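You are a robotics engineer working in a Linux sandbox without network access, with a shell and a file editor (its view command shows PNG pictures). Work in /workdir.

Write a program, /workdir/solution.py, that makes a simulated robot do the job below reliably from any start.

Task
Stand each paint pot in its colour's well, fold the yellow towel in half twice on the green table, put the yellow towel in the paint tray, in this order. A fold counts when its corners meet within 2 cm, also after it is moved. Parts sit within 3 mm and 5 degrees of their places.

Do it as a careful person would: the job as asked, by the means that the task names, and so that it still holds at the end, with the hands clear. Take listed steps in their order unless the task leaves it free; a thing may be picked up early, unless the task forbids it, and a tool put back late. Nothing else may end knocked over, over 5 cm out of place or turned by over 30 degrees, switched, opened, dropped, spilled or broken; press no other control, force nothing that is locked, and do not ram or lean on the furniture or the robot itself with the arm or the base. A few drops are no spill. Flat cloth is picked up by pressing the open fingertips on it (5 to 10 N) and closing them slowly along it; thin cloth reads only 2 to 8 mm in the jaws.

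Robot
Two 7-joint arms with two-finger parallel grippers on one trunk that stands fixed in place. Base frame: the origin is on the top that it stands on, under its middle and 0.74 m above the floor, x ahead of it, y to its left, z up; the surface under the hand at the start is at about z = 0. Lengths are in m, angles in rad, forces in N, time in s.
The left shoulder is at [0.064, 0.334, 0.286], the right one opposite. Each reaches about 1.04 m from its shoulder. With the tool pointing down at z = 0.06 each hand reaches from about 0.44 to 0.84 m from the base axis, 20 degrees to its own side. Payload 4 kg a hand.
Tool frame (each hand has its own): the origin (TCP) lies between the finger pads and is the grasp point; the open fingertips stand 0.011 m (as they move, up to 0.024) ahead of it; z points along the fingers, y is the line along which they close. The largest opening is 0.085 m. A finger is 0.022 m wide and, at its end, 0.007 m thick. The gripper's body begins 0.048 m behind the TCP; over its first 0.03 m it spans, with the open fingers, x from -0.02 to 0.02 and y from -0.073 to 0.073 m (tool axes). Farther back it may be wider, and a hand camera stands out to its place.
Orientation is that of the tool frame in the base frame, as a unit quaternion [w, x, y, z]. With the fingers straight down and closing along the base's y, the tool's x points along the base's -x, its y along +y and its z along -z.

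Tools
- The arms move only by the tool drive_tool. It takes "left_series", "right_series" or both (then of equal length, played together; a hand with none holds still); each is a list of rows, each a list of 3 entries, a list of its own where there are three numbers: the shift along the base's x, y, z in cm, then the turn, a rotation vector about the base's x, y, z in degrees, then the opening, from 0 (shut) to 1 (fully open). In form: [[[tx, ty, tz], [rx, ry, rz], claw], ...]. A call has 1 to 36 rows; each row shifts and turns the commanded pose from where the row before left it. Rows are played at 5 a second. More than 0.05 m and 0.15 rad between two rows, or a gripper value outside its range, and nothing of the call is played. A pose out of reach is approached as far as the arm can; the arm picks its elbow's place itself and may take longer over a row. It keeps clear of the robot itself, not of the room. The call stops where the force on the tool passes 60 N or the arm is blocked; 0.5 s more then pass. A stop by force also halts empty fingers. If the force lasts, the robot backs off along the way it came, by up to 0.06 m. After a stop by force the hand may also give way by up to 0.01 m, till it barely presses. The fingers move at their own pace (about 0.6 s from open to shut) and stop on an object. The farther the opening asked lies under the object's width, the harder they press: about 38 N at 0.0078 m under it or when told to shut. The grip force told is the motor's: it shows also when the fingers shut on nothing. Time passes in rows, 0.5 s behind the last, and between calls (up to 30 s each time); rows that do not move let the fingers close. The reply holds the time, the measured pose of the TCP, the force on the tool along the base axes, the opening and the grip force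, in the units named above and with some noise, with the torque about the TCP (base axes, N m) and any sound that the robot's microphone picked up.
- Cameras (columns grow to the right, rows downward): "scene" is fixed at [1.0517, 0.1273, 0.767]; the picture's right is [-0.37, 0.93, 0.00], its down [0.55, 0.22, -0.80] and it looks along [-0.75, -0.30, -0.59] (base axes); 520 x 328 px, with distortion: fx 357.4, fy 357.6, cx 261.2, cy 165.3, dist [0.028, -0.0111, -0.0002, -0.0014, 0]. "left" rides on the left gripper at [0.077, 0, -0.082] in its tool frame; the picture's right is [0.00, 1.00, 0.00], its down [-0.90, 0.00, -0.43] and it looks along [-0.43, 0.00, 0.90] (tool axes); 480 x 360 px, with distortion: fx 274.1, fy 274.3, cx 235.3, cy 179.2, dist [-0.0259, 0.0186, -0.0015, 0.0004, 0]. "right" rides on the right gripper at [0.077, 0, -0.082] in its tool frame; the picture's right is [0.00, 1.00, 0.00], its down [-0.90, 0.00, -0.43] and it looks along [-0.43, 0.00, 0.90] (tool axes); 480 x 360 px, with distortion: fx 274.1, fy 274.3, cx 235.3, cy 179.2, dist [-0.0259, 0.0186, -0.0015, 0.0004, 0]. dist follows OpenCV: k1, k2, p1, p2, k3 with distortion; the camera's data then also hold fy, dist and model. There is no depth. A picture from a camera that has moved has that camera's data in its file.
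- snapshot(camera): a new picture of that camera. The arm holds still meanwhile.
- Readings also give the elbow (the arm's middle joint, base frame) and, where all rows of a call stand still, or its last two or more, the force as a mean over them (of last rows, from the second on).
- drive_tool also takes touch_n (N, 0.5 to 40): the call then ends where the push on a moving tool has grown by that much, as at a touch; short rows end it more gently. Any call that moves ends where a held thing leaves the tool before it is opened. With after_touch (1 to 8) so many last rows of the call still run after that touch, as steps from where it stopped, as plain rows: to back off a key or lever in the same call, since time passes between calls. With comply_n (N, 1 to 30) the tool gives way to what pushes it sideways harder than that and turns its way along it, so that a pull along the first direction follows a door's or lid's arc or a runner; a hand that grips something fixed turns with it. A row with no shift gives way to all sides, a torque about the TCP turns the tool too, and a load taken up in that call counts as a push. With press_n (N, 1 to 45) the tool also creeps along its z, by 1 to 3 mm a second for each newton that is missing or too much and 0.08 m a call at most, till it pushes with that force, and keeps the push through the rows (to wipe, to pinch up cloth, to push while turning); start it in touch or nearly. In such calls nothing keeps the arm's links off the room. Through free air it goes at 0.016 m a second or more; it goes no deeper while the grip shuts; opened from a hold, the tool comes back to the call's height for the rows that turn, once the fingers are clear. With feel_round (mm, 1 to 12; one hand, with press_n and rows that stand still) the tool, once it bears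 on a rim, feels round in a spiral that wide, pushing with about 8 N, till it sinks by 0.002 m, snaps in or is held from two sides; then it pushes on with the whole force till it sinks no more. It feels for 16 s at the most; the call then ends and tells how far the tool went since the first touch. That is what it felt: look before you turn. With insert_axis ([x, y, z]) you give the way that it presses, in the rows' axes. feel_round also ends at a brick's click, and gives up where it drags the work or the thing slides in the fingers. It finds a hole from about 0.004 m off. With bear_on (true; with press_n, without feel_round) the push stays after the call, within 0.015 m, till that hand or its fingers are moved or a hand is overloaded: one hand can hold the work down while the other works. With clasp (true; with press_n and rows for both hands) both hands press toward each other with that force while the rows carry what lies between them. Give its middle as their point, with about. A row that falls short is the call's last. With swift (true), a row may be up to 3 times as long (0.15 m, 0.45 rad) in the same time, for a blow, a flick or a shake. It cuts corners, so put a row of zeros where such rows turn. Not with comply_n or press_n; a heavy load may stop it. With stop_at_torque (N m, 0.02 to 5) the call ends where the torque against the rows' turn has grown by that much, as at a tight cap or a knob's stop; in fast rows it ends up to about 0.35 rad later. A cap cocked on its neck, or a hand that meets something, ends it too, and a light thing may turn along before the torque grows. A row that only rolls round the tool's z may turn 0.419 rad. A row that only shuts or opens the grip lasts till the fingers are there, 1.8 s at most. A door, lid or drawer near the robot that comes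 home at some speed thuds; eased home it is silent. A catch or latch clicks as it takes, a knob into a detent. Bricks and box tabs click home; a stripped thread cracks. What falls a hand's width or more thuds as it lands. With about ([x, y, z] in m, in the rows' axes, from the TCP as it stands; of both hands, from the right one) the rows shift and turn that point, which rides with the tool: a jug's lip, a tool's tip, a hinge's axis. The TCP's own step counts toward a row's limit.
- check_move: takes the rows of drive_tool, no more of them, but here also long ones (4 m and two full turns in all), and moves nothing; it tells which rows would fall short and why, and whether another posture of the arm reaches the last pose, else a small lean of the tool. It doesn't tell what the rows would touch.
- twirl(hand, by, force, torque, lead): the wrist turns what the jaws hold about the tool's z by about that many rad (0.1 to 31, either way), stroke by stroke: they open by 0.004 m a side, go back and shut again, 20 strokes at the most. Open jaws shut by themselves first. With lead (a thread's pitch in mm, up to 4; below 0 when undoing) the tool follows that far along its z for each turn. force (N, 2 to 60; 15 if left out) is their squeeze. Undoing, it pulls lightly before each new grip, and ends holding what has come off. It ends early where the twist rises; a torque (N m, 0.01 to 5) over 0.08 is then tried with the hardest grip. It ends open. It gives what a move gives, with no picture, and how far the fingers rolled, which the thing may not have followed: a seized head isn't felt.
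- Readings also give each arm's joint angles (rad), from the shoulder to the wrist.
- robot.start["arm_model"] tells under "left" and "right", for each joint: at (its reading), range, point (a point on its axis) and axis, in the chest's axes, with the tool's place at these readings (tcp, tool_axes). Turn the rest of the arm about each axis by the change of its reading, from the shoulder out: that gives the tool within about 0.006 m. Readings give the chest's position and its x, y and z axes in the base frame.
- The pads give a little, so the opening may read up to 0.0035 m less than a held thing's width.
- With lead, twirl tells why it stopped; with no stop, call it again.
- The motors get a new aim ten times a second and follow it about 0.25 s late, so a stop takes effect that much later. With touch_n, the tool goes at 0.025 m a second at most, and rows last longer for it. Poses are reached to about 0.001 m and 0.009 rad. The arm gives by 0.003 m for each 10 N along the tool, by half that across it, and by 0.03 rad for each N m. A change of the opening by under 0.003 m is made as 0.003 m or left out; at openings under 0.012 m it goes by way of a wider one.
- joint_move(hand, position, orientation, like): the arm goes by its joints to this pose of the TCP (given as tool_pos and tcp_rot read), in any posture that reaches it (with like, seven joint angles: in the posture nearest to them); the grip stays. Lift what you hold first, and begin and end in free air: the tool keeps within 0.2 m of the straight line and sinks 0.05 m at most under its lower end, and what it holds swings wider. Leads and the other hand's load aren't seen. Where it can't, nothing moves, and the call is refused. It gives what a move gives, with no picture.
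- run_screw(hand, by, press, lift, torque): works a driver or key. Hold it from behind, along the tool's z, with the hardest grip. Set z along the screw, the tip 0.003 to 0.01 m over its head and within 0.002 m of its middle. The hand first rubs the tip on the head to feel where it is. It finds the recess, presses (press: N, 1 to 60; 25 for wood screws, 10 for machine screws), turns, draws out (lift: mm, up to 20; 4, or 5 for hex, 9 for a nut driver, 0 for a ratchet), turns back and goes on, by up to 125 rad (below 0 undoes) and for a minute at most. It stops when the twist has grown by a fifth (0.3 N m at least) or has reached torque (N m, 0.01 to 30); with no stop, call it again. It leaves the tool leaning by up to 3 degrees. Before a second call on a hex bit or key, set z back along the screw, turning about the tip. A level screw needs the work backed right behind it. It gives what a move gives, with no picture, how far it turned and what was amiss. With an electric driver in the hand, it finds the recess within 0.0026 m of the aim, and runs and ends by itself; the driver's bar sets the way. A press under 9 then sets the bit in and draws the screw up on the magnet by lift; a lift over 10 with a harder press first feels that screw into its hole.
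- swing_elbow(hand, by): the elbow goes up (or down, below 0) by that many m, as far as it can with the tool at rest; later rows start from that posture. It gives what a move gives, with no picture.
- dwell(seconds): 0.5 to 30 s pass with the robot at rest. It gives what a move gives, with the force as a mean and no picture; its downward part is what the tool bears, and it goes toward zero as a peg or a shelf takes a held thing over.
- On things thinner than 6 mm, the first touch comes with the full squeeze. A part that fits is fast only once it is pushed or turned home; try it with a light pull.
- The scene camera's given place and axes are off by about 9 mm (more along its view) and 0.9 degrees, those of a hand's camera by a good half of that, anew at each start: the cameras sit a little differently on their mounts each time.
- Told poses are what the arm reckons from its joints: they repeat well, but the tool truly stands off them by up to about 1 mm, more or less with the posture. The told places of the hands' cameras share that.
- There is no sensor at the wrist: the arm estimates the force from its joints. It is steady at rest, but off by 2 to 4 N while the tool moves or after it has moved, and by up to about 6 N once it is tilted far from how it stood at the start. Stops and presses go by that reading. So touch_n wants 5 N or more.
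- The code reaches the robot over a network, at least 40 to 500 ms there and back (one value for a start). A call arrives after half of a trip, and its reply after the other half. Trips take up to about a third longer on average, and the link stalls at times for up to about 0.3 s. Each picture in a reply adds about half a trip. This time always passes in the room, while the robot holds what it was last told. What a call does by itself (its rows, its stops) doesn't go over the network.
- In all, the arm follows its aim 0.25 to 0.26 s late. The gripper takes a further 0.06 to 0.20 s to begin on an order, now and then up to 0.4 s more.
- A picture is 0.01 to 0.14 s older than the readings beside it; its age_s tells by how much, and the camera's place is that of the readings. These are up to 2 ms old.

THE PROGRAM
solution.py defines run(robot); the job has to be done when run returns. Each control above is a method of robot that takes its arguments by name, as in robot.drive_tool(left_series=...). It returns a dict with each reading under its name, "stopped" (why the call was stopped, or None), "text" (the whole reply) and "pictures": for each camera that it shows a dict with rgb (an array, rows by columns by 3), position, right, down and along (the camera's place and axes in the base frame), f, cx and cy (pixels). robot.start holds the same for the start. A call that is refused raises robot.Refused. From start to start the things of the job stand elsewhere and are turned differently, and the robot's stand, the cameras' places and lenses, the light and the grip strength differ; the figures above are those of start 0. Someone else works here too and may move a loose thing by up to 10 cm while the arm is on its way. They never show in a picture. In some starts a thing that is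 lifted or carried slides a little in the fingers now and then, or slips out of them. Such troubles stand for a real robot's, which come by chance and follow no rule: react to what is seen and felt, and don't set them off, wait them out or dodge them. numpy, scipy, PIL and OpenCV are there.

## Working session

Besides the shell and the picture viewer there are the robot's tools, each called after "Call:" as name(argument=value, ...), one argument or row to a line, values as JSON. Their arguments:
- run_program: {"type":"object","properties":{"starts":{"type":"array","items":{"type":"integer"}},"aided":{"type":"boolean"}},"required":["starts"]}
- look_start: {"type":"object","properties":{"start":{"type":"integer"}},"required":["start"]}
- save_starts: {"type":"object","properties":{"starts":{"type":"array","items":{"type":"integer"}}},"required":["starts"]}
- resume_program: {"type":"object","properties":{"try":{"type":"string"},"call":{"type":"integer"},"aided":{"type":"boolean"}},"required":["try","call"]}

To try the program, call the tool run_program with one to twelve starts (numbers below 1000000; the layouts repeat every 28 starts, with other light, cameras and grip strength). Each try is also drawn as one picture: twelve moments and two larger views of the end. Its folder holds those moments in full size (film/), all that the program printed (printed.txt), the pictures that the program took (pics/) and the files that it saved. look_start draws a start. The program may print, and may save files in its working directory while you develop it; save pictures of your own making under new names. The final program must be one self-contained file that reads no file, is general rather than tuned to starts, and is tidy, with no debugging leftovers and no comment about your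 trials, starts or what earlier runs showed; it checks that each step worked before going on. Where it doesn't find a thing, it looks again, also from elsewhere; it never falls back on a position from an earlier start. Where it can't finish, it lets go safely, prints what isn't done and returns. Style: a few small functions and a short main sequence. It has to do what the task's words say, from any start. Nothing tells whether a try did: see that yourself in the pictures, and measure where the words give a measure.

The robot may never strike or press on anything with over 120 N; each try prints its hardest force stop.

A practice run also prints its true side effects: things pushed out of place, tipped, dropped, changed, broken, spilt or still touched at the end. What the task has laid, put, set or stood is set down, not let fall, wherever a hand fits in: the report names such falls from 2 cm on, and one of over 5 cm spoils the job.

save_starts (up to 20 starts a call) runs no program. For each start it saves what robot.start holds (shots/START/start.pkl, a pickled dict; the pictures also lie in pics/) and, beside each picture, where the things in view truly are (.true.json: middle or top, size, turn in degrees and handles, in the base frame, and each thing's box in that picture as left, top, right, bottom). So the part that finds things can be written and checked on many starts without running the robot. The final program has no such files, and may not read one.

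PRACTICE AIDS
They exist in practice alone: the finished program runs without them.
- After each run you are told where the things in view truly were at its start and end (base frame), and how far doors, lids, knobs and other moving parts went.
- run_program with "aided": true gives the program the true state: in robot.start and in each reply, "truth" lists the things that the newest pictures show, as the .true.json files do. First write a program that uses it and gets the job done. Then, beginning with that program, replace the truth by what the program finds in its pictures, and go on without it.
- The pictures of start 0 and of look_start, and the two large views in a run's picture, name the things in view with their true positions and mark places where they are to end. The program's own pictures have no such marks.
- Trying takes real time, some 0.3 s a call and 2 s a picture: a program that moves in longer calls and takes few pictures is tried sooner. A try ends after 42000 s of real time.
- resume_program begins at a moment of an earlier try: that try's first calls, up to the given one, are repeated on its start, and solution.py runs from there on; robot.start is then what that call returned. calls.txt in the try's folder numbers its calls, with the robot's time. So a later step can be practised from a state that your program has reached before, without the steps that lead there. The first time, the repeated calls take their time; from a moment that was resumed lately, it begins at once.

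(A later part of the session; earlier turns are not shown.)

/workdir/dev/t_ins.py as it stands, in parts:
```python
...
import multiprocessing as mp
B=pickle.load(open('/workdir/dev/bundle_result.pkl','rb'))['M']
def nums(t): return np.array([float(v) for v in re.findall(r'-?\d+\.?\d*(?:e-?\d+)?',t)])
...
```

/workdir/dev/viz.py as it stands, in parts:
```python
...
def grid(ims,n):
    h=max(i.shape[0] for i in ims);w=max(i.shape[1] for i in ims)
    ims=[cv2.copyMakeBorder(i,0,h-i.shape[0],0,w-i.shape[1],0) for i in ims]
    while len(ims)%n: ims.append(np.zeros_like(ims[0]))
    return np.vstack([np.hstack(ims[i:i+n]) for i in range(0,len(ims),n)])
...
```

View /workdir/viz/a.png

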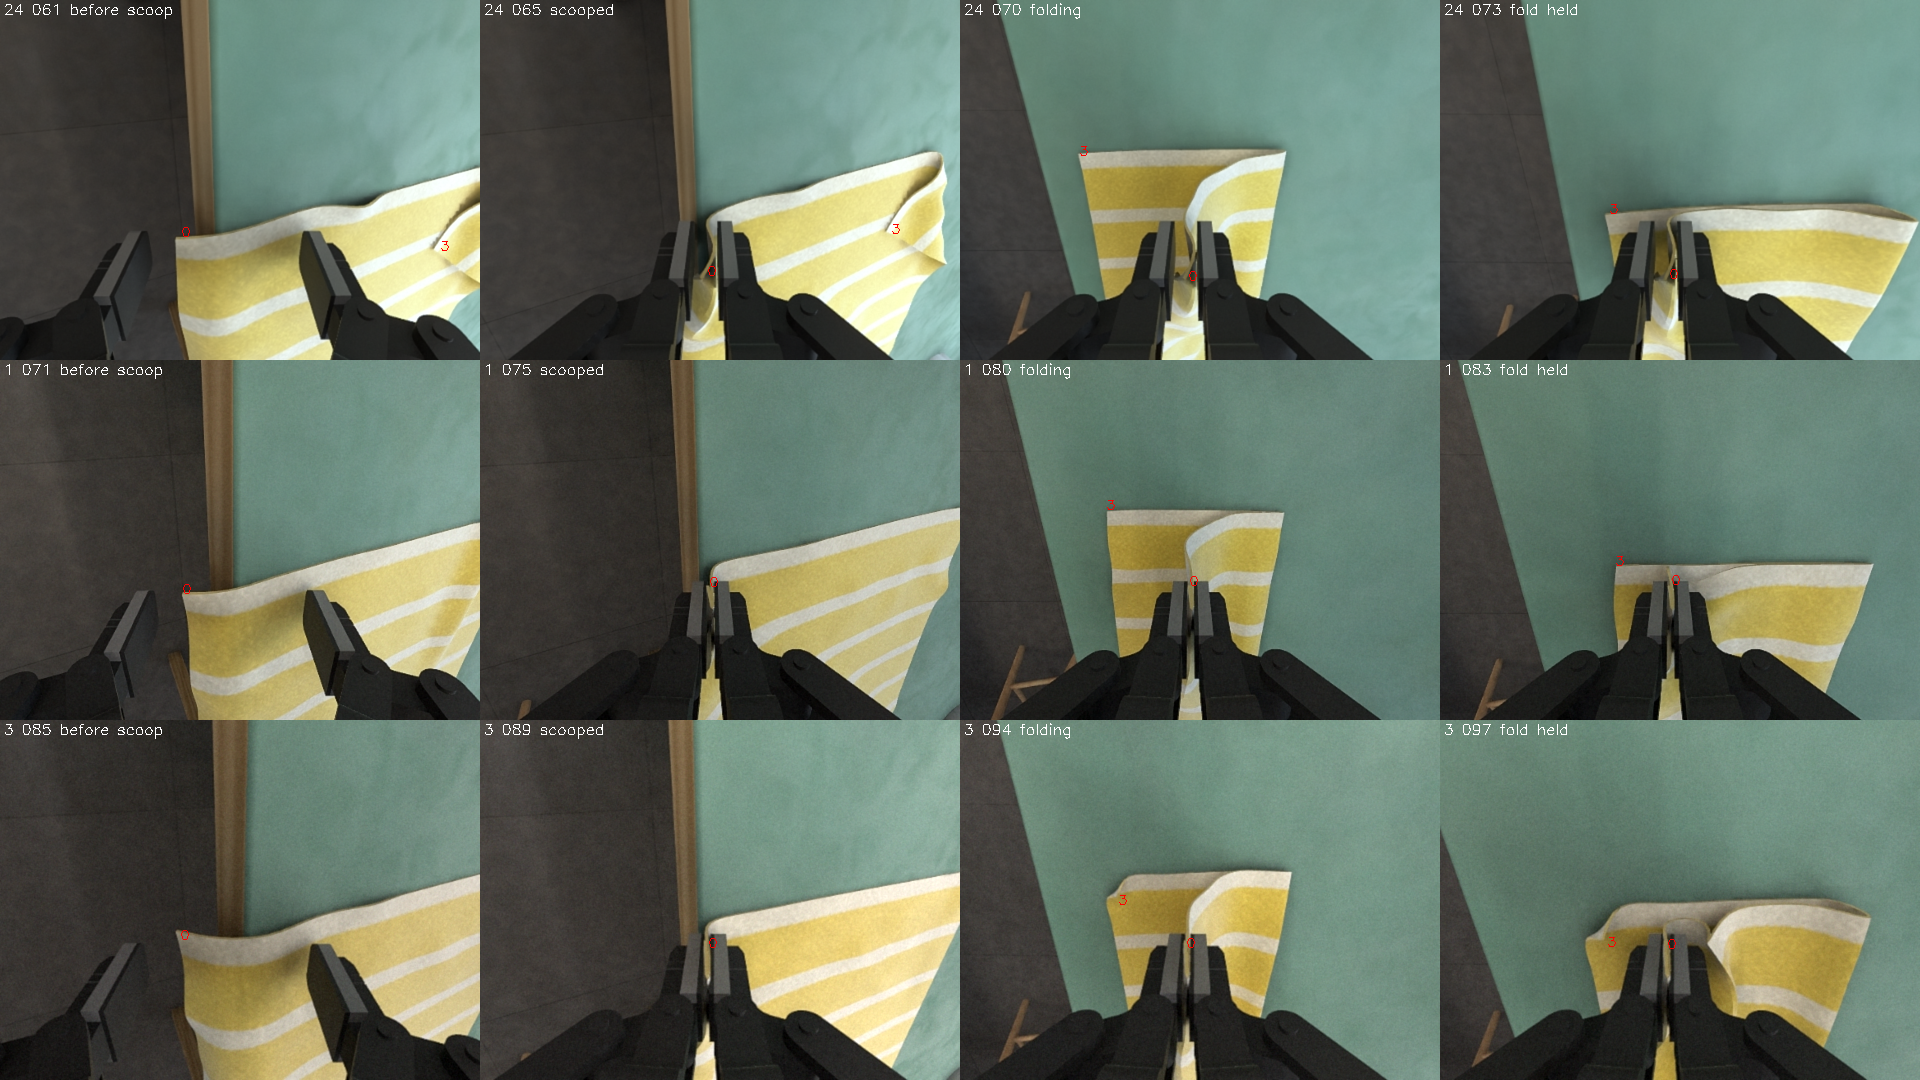

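```bash
cd /workdir; cat > /tmp/v.py <<'E'
import sys; sys.path.insert(0,'/workdir/dev')
from viz import *
ims=[]
for n in range(28):
    im=cv2.resize(cv2.imread(f'/workdir/shots/{n}/pics/000_scene.png'),(270,170),interpolation=cv2.INTER_AREA); cv2.putText(im,str(n),(3,14),0,0.5,(0,0,255),1); ims.append(im)
cv2.imwrite('/workdir/viz/a.png',grid(ims,7))
E
python3 /tmp/v.py; for d in runs/015_start*; do echo $d; grep -E "^(SCOOP|GAP|TARGETS|FOLD)" $d/log.txt | sed -e 's/np.float64//g; s/array//g; s/  */ /g' | cut -c1-150 | tr '\n' '|' | cut -c1-900; echo; done 2>/dev/null | head -40
```

```text
runs/015_start1
SCOOP left lean 25 tilt -8 over 0.0241|SCOOP right lean 25 tilt 0 over 0.0298|GAP left 0.0024 [1.6, 0.6, 1.3]|GAP right 0.0032 [0.6, 0.7, 2.7]|TARGETS {'left': ([-0.034, 0.185]), 'right': ([-0.042, -0.176])} {'left': (0.01708318915758467), 'right': (0.022832867780352675)}|FOLD1 0.024 25 [[-0.01, 0.004, 0.0], [-0.007, 0.006, -0.001]]|SCOOP right lean 25 tilt 0 over -0.007|GAP right 0.0 [-1.2, 1.8, -0.6]|TARGETS {'right': ([-0.1115, 0.3115])} {'right': (-0.014999999999999951)}|FOLD2 False 0.2286 [[0.057, -0.093, -0.001], [-0.051, 0.091, 0.002], [-0.052, 0.104, -0.0], [0.047, -0.102, -0.0]]|SCOOP right lean 25 tilt 0 over -0.0097|GAP right 0.0 [-0.6, 0.8, 0.3]|

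runs/015_start10
SCOOP left lean 36 tilt -20 over 0.0304|SCOOP right lean 36 tilt 0 over 0.0362|GAP left 0.0015 [0.5, -1.4, 6.7]|GAP right 0.0025 [0.8, 1.0, 0.9]|TARGETS {'left': ([-0.037, 0.199]), 'right': ([-0.035, -0.161])} {'left': (0.023364452901378032), 'right': (0.02924913792078379)}|FOLD1 0.032 36 [[0.009, 0.004, 0.003], [-0.009, 0.017, -0.002]]|SCOOP left lean 36 tilt -20 over 0.0254|SCOOP right lean 36 tilt -12 over 0.0254|GAP left 0.0496 [-4.3, -11.8, -8.1]|GAP right 0.0019 [1.9, -0.4, -2.1]|

runs/015_start14

runs/015_start15

runs/015_start22
SCOOP left lean 25 tilt -8 over 0.0286|SCOOP right lean 25 tilt 0 over 0.0349|GAP left 0.0023 [0.6, 1.3, -0.2]|GAP right 0.0027 [-0.6, 2.8, 0.3]|TARGETS {'left': ([-0.062, 0.187]), 'right': ([-0.061, -0.176])} {'left': (0.02163564212655278), 'right': (0.02792849839314604)}|FOLD1 0.032 25 [[0.033, 0.005, -0.004], [0.03, 0.0, -0.006]]|SCOOP right lean 25 tilt 0 over -0.0505|GAP right 0.0021 [0.3, 1.8, 1.3]|TARGETS {'right': ([-0.0109, 0.1485])} {'right': (-0.058499999999999934)}|FOLD2 False 0.2103 [[0.069, 0.006, -0.028], [0.019, 0.062, 0.039], [0.041, -0.079, -0.048], [-0.128, 0.011, 0.039]]|SCOOP right lean 25 tilt 0 over 0.014|GAP right 0.0084 [4.5, 1.6, 1.2]|

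runs/015_start24
SCOOP left lean 25 tilt 0 over 0.0272|SCOOP right lean 25 tilt 0 over 0.0245|GAP left 0.0019 [-0.4, -0.4, 0.4]|GAP right 0.0105 [-0.6, -0.3, 1.8]|TARGETS {'left': ([-0.023, 0.188]), 'right': ([-0.021, -0.175])} {'left': (0.02016615541441233), 'right': (0.0175153013442626)}|FOLD1 0.024 25 [[0.001, 0.003, -0.015], [-0.002, 0.005, -0.001]]|SCOOP left lean 25 tilt -12 over 0.0226|SCOOP right lean 25 tilt -12 over 0.0226|GAP left 0.0035 [-0.7, -1.2, 4.2]|GAP right 0.0027 [0.3, 0.5, 0.2]|TARGETS {'left': ([-0.014, 0.073]), 'right': ([-0.014, -0.043])} {'left': (0.014605284643262217), 'right': (0.014605284643262217)}|FOLD2 True 0.0278 [[0.006, -0.001, 0.002], [-0.011, 0.013, -0.0], [0.003, -0.011, -0.002], [0.003, -0.001, 0.0]]|SCOOP left lean 25 tilt 0 over 0.0251|GAP left 0.0051 [-1.0, -0.9, 3.5]|

runs/015_start25
SCOOP left lean 36 tilt -20 over 0.0263|SCOOP right lean 36 tilt 0 over 0.0377|GAP left 0.0016 [-0.4, -0.3, 4.0]|GAP right 0.0028 [-1.4, -2.3, 5.7]|TARGETS {'left': ([-0.033, 0.199]), 'right': ([-0.04 , -0.165])} {'left': (0.019305892875931888), 'right': (0.03069615364994161)}|FOLD1 0.024 36 [[-0.009, 0.0, -0.007], [-0.005, 0.001, -0.001]]|SCOOP right lean 36 tilt 0 over 0.0255|GAP right 0.0023 [-2.2, -1.8, 4.3]|TARGETS {'right': ([-0.0139, 0.0565])} {'right': (0.017548400813602177)}|FOLD2 False 0.0696 [[-0.001, 0.005, 0.009], [-0.03, -0.026, -0.003], [0.019, 0.022, -0.015], [0.012, -0.001, 0.009]]|SCOOP right lean 36 tilt 0 over 0.023|GAP right 0.006 [-1.8, 0.0, 7.6]|

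runs/015_start27

runs/015_start3
SCOOP left lean 25 tilt -8 over 0.0301|SCOOP right lean 25 tilt 0 over 0.0358|GAP left 0.0023 [1.0, -0.1, 1.5]|GAP right 0.0021 [1.3, 0.1, 0.8]|TARGETS {'left': ([-0.056, 0.201]), 'right': ([-0.05 , -0.154])} {'left': (0.023083217912982727), 'right': (0.028777087639996708)}|FOLD1 0.032 25 [[0.01, 0.011, 0.005], [-0.011, 0.018, 0.0]]|SCOOP left lean 25 tilt -12 over 0.0288|SCOOP right lean 25 tilt -12 over 0.0288|GAP left 0.0036 [0.3, 0.9, 0.9]|GAP right 0.0 [1.7, 1.6, -0.5]|TARGETS {'left': ([-0.042, 0.201]), 'right': ([-0.042, 0.085])} {'left': (0.020768532582408777), 'right': (0.020768532582408777)}|FOLD2 True 0.0755 [[0.006, 0.012, -0.007], [-0.022, 0.03, 0.01], [0.006, -0.038, -0.007], [0.011, -0.003, 0.005]]|SCOOP right lean 25 tilt 0 over 0.0337|GAP right 0.0104 [0.7, 0.8, 2.5]|

runs/015_start5

runs/015_start8
SCOOP left lean 36 tilt 0 over 0.0354|SCOOP right lean 36 tilt 0 over 0.0369|GAP left 0.0039 [0.0, -2.8, 2.5]|GAP right 0.0031 [-0.7, 1.2, -0.1]|TARGETS {'left': ([-0.083, 0.199]), 'right': ([-0.055, -0.16 ])} {'left': (0.028383612025908327), 'right': (0.029891733491393506)}|FOLD1 0.032 36 [[0.05, 0.007, -0.007], [0.012, 0.015, -0.008]]|SCOOP left lean 36 tilt -4 over 0.0271|GAP left 0.0029 [-1.4, -2.1, -1.2]|TARGETS {'left': ([ 0.0397, -0.014 ])} {'left': (0.019110726594841816)}|FOLD2 False 0.1832 [[-0.069, -0.057, 0.034], [0.016, 0.088, -0.039], [0.033, -0.002, -0.026], [0.021, -0.03, 0.03]]|SCOOP left lean 36 tilt -8 over 0.0315|GAP left 0.0047 [-0.4, -1.8, 2.3]|

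runs/015_start9
```

View /workdir/viz/a.png

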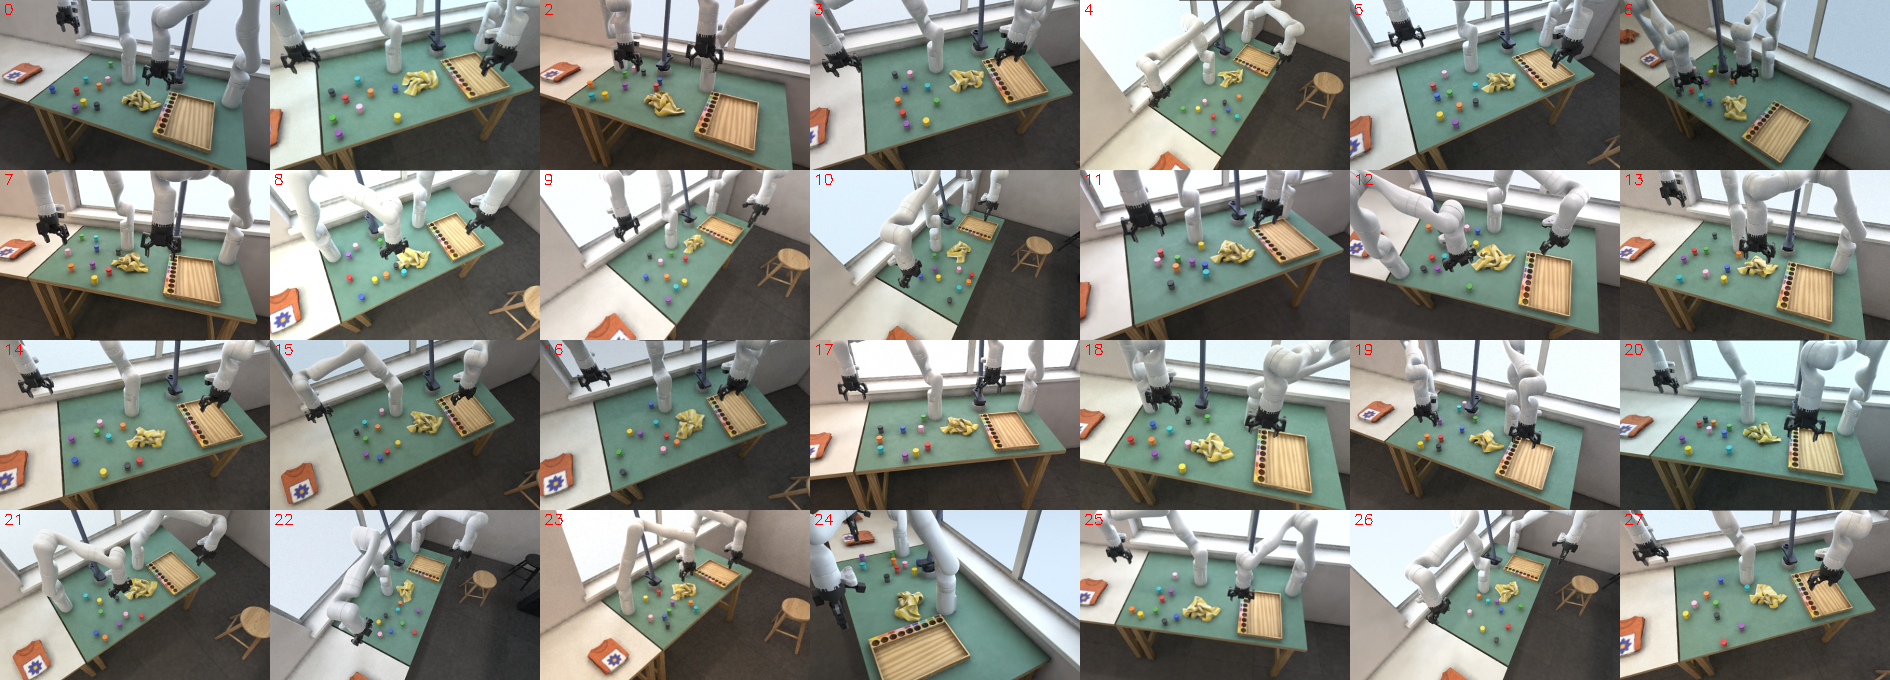

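```bash
cd /workdir
cat dev/fakep.py; sed -n 1,80p dev/fake.py; git -C /workdir status 2>/dev/null | head -1
```

```text
"""kinematic stand-in with a crude renderer and pots that can be carried"""
import sys,pickle,json,numpy as np,os,importlib.util,cv2,time
from scipy.spatial.transform import Rotation as Rot
NAMES='black green teal blue purple pink red orange yellow'.split()
RGB=np.array([[60,62,68],[90,175,70],[50,190,200],[55,90,200],[150,70,185],[245,165,205],[215,60,60],[245,135,60],[240,210,45]],float)
class Fake:
    class Refused(Exception): pass
    def __init__(s,n,m,seed=0):
        s.m=m; s.start=pickle.load(open(f'/workdir/shots/{n}/start.pkl','rb')); s.truth0=json.load(open(f'/workdir/shots/{n}/pics/000_scene.true.json'))['things']
        s.r={k:v for k,v in s.start.items() if k not in('pictures','arm_model')}; s.rng=np.random.default_rng(seed+n)
        tr=[t for t in s.truth0 if t['name']=='paint tray' and 'centre' in t][0]; s.tray=m.Rectangle(tr['centre'][:2],tr['yaw']-90,m.TRAY_HALF); s.table=m.Rectangle(s.tray.world([-.135,-.31]),s.tray.yaw,m.TABLE_HALF)
        s.pots={NAMES.index(t['name'].split()[0]):m.upright(t['centre'][:2]) for t in s.truth0 if 'pot' in t['name']}; s.held={}
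        s.heap=np.array([t for t in s.truth0 if 'towel' in t['name']][0]['centre'])
        for k in range(9):
            if k not in s.pots: print('no truth for',k); s.pots[k]=m.upright(s.table.world([0.25,-0.5+0.05*k]))
        s.mount={c:np.r_[s.rng.normal(0,0.003,3),s.rng.normal(0,0.005,3)] for c in('left','right','scene')}; s.start['truth']=s.truth(); s.drop=DROP; s.pics=0
    def truth(s): return [t for t in s.truth0 if 'pot' not in t['name']]+[dict(name=NAMES[k]+' paint pot',centre=p.middle.round(4).tolist(),tilt=round(np.degrees(np.arccos(min(p.axis[2],1))))) for k,p in s.pots.items()]
    def pose(s,h):
        w,x,y,z=s.r[h+'_tcp_rot']; return np.r_[s.r[h+'_tool_pos'],s.m.tool_angles(Rot.from_quat([x,y,z,w]).as_matrix(),0)]
    def drive_tool(s,**kw):
        m=s.m; s.r['stopped']=None
        for h in ('left','right'):
            if h+'_series' not in kw: continue
            rows=kw[h+'_series']; assert 1<=len(rows)<=36; s.r['clock']+=len(rows)*0.2/len([k for k in kw if 'series' in k])
            p=np.array(s.r[h+'_tool_pos']);w,x,y,z=s.r[h+'_tcp_rot'];R=Rot.from_quat([x,y,z,w])
            for i,(t,r,g) in enumerate(rows):
                assert np.linalg.norm(t)<=5 and np.linalg.norm(np.radians(r))<=0.15 and 0<=g<=1,(t,r,g)
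                p=p+np.array(t)/100;R=Rot.from_rotvec(r,degrees=True)*R
                x,y,z,w=R.as_quat();s.r[h+'_tool_pos']=p.round(4).tolist();s.r[h+'_tcp_rot']=[w,x,y,z]; pose=s.pose(h)
                if h in s.held:
                    k,held=s.held[h]; s.pots[k]=m.held_at(held,pose); slip=len(rows)>6 and p[2]>0.1 and i>3 and s.rng.random()<s.drop
                    if slip:
                        a=m.raised(m.direction(s.rng.uniform(0,360)),0); s.pots[k]=m.Pot(m.raised(p[:2]+s.rng.normal(0,.02,2),0.017),a); del s.held[h]; s.r['stopped']='the held thing left the tool'; print('DROP',k,s.pots[k].middle,a); break
                    if g>0.42:
                        P=s.pots[k]; P.middle[2]-=P.hull()[:,2].min()-(0.005 if s.tray.depth(P.middle)>0 else 0); del s.held[h]
                elif g<0.38 and s.r[h+'_finger_gap']>0.034:
                    for k,P in s.pots.items():
                        if np.linalg.norm(P.rim(0.042,0,0)-p)<0.025: s.held[h]=(k,m.in_hand(P,pose)); s.held[h][1].middle[1]=0
                s.r[h+'_finger_gap']=0.032 if h in s.held else max(g*0.085,0.0024)
            q=list(s.r[h+'_joint angles']);q[6]=np.radians(m.wrap(pose[3]-m.Arms.bearing(h,pose)-180))*(1 if h=='right' else -1);q[2]=0;s.r[h+'_joint angles']=q
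            s.r[h+'_elbow']=m.posture(h,pose)[0].tolist()
        s.r['clock']+=0.7
        return dict(s.r,pictures={})
    def joint_move(s,hand,**kw): s.r[hand+'_joint angles']=list(s.r[hand+'_joint angles']); s.r[hand+'_joint angles'][2]=0; return dict(s.r)
    def snapshot(s,camera):
        m=s.m; d=dict(s.start['pictures'][camera]); s.pics+=1
        if camera!='scene':
            pose=s.pose(camera); A=m.tool_axes(pose); d.update(position=pose[:3]+A@[0.077,0,-0.082],right=A@[0,1,0],down=A@m.unit(np.array([-.9026,0,-.4305])),along=A@m.unit(np.array([-.4305,0,.9026])))
        pic=m.Picture(d,s.mount[camera]); im=np.zeros_like(d['rgb']); im[:]=(60,55,52)
        def poly(P,c):
            P=P[(P-pic.position)@pic.axes[2]>0.02]
            if len(P)>2: cv2.fillConvexPoly(im,cv2.convexHull(np.int32(pic.pixels(P)*16)),tuple(map(float,c)),cv2.LINE_AA,4)
        G=m.plan_grid(s.table,0.01)
        for i in range(0,68,17):
            for j in range(0,118,20): poly(m.raised(s.table.world(G[i:i+18,j:j+21].reshape(-1,2)),0),(100,140,126))
        poly(np.vstack([m.raised(s.tray.corners(),z) for z in(0,0.026)]),(215,190,140)); ring=m.direction(np.arange(0,360,10))
        for k in range(9):
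            poly(m.raised(s.tray.world(m.Rectangle(m.LABELS[k],0,m.LABEL_HALF).corners()),0.026),RGB[k]); poly(m.raised(s.tray.world(m.WELLS[k]+ring*m.WELL_RADIUS),0.026),(70,50,30))
        poly(np.vstack([m.raised(s.heap[:2]+0.085*ring,0),[[*s.heap[:2],0.08]]]),(200,180,85))
        for k,P in sorted(s.pots.items(),key=lambda a:-np.linalg.norm(a[1].middle-pic.position)):
            R=P.ring(36); parts=[(np.vstack([P.rim(z,0.015,R) for z in((0.021 if abs(P.middle[2]-.0285)<.001 else 0),0.037)]),RGB[k]*0.5+35),(np.vstack([P.rim(z,0.017,R) for z in(0.037,0.047)]),RGB[k]*0.6)]
            up=(pic.position-P.middle)@P.axis
            for Q,c in parts[::1 if up>0.0135 else -1]: poly(Q,c)
            if up>0.0235: poly(P.rim(0.047,0.017,R),RGB[k])
            if up<-0.0235: poly(P.rim(0,0.015,R),RGB[k]*0.4+20)
        d['rgb']=cv2.GaussianBlur(im,(0,0),0.6)
        return dict(stopped=None,pictures={camera:d},truth=s.truth())
    def dwell(s,seconds): return dict(s.r,pictures={})
DROP=float(os.environ.get('DROP',0))
if __name__=='__main__':
    for n in sys.argv[1:]:
        d=f'/tmp/fake_start{n}'; os.system(f'rm -rf {d}; mkdir -p {d}'); os.chdir(d); t0=time.time()
        spec=importlib.util.spec_from_file_location('sol','/workdir/solution.py');mod=importlib.util.module_from_spec(spec);spec.loader.exec_module(mod)
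        f=Fake(int(n)%28,mod); mod.run(f)
        print(n,'clock %.0f pics %d cpu %.0f'%(f.r['clock'],f.pics,time.time()-t0),'off',[round(1000*float(np.linalg.norm(f.tray.local(f.pots[k].middle)-mod.WELLS[k])),1) for k in range(9)],flush=True)
"""kinematic stand-in for the robot: catches crashes and illegal rows before a real run"""
import sys,pickle,json,numpy as np,os,importlib.util
from scipy.spatial.transform import Rotation as Rot
class Fake:
    class Refused(Exception): pass
    def __init__(s,n,mod):
        s.m=mod; s.start=pickle.load(open(f'/workdir/shots/{n}/start.pkl','rb')); s.truth=json.load(open(f'/workdir/shots/{n}/pics/000_scene.true.json'))['things']
        s.start['truth']=s.truth; s.r={k:v for k,v in s.start.items() if k not in('pictures','arm_model')}; s.rows=0
    def drive_tool(s,**kw):
        for h in ('left','right'):
            if h+'_series' not in kw: continue
            rows=kw[h+'_series']; assert 1<=len(rows)<=36; s.r['clock']+=len(rows)*0.2/len([k for k in kw if 'series' in k])
            p=np.array(s.r[h+'_tool_pos']);w,x,y,z=s.r[h+'_tcp_rot'];R=Rot.from_quat([x,y,z,w])
            for t,r,g in rows:
                assert np.linalg.norm(t)<=5 and np.linalg.norm(np.radians(r))<=0.15 and 0<=g<=1,(t,r,g)
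                p=p+np.array(t)/100;R=Rot.from_rotvec(r,degrees=True)*R
            p[2]=max(p[2],0.024)
            x,y,z,w=R.as_quat();s.r[h+'_tool_pos']=p.round(4).tolist();s.r[h+'_tcp_rot']=[w,x,y,z];s.r[h+'_finger_gap']=max(g*0.085,0.0024)
            yaw,tilt,roll=Rot.from_matrix(R.as_matrix()*[-1,1,-1]).as_euler('ZYX',degrees=True);pose=np.r_[p,yaw,tilt,roll]
            q=list(s.r[h+'_joint angles']);q[6]=np.radians(s.m.wrap(yaw-s.m.Arms.bearing(h,pose)-180))*(1 if h=='right' else -1);s.r[h+'_joint angles']=q
            s.r[h+'_elbow']=s.m.posture(h,pose)[0].tolist()
        s.r['clock']+=0.7
        return dict(s.r,pictures={})
    def snapshot(s,camera): return dict(stopped=None,pictures=s.start['pictures'],truth=s.truth)
    def dwell(s,seconds): return dict(s.r,pictures={})
if __name__=='__main__':
    for n in sys.argv[1:]:
        d=f'/tmp/fake_start{n}'; os.system(f'rm -rf {d}; mkdir -p {d}'); os.chdir(d)
        spec=importlib.util.spec_from_file_location('sol','/workdir/solution.py');mod=importlib.util.module_from_spec(spec);spec.loader.exec_module(mod)
        f=Fake(int(n)%28,mod); mod.run(f); print(n,'clock',f.r['clock'])
```

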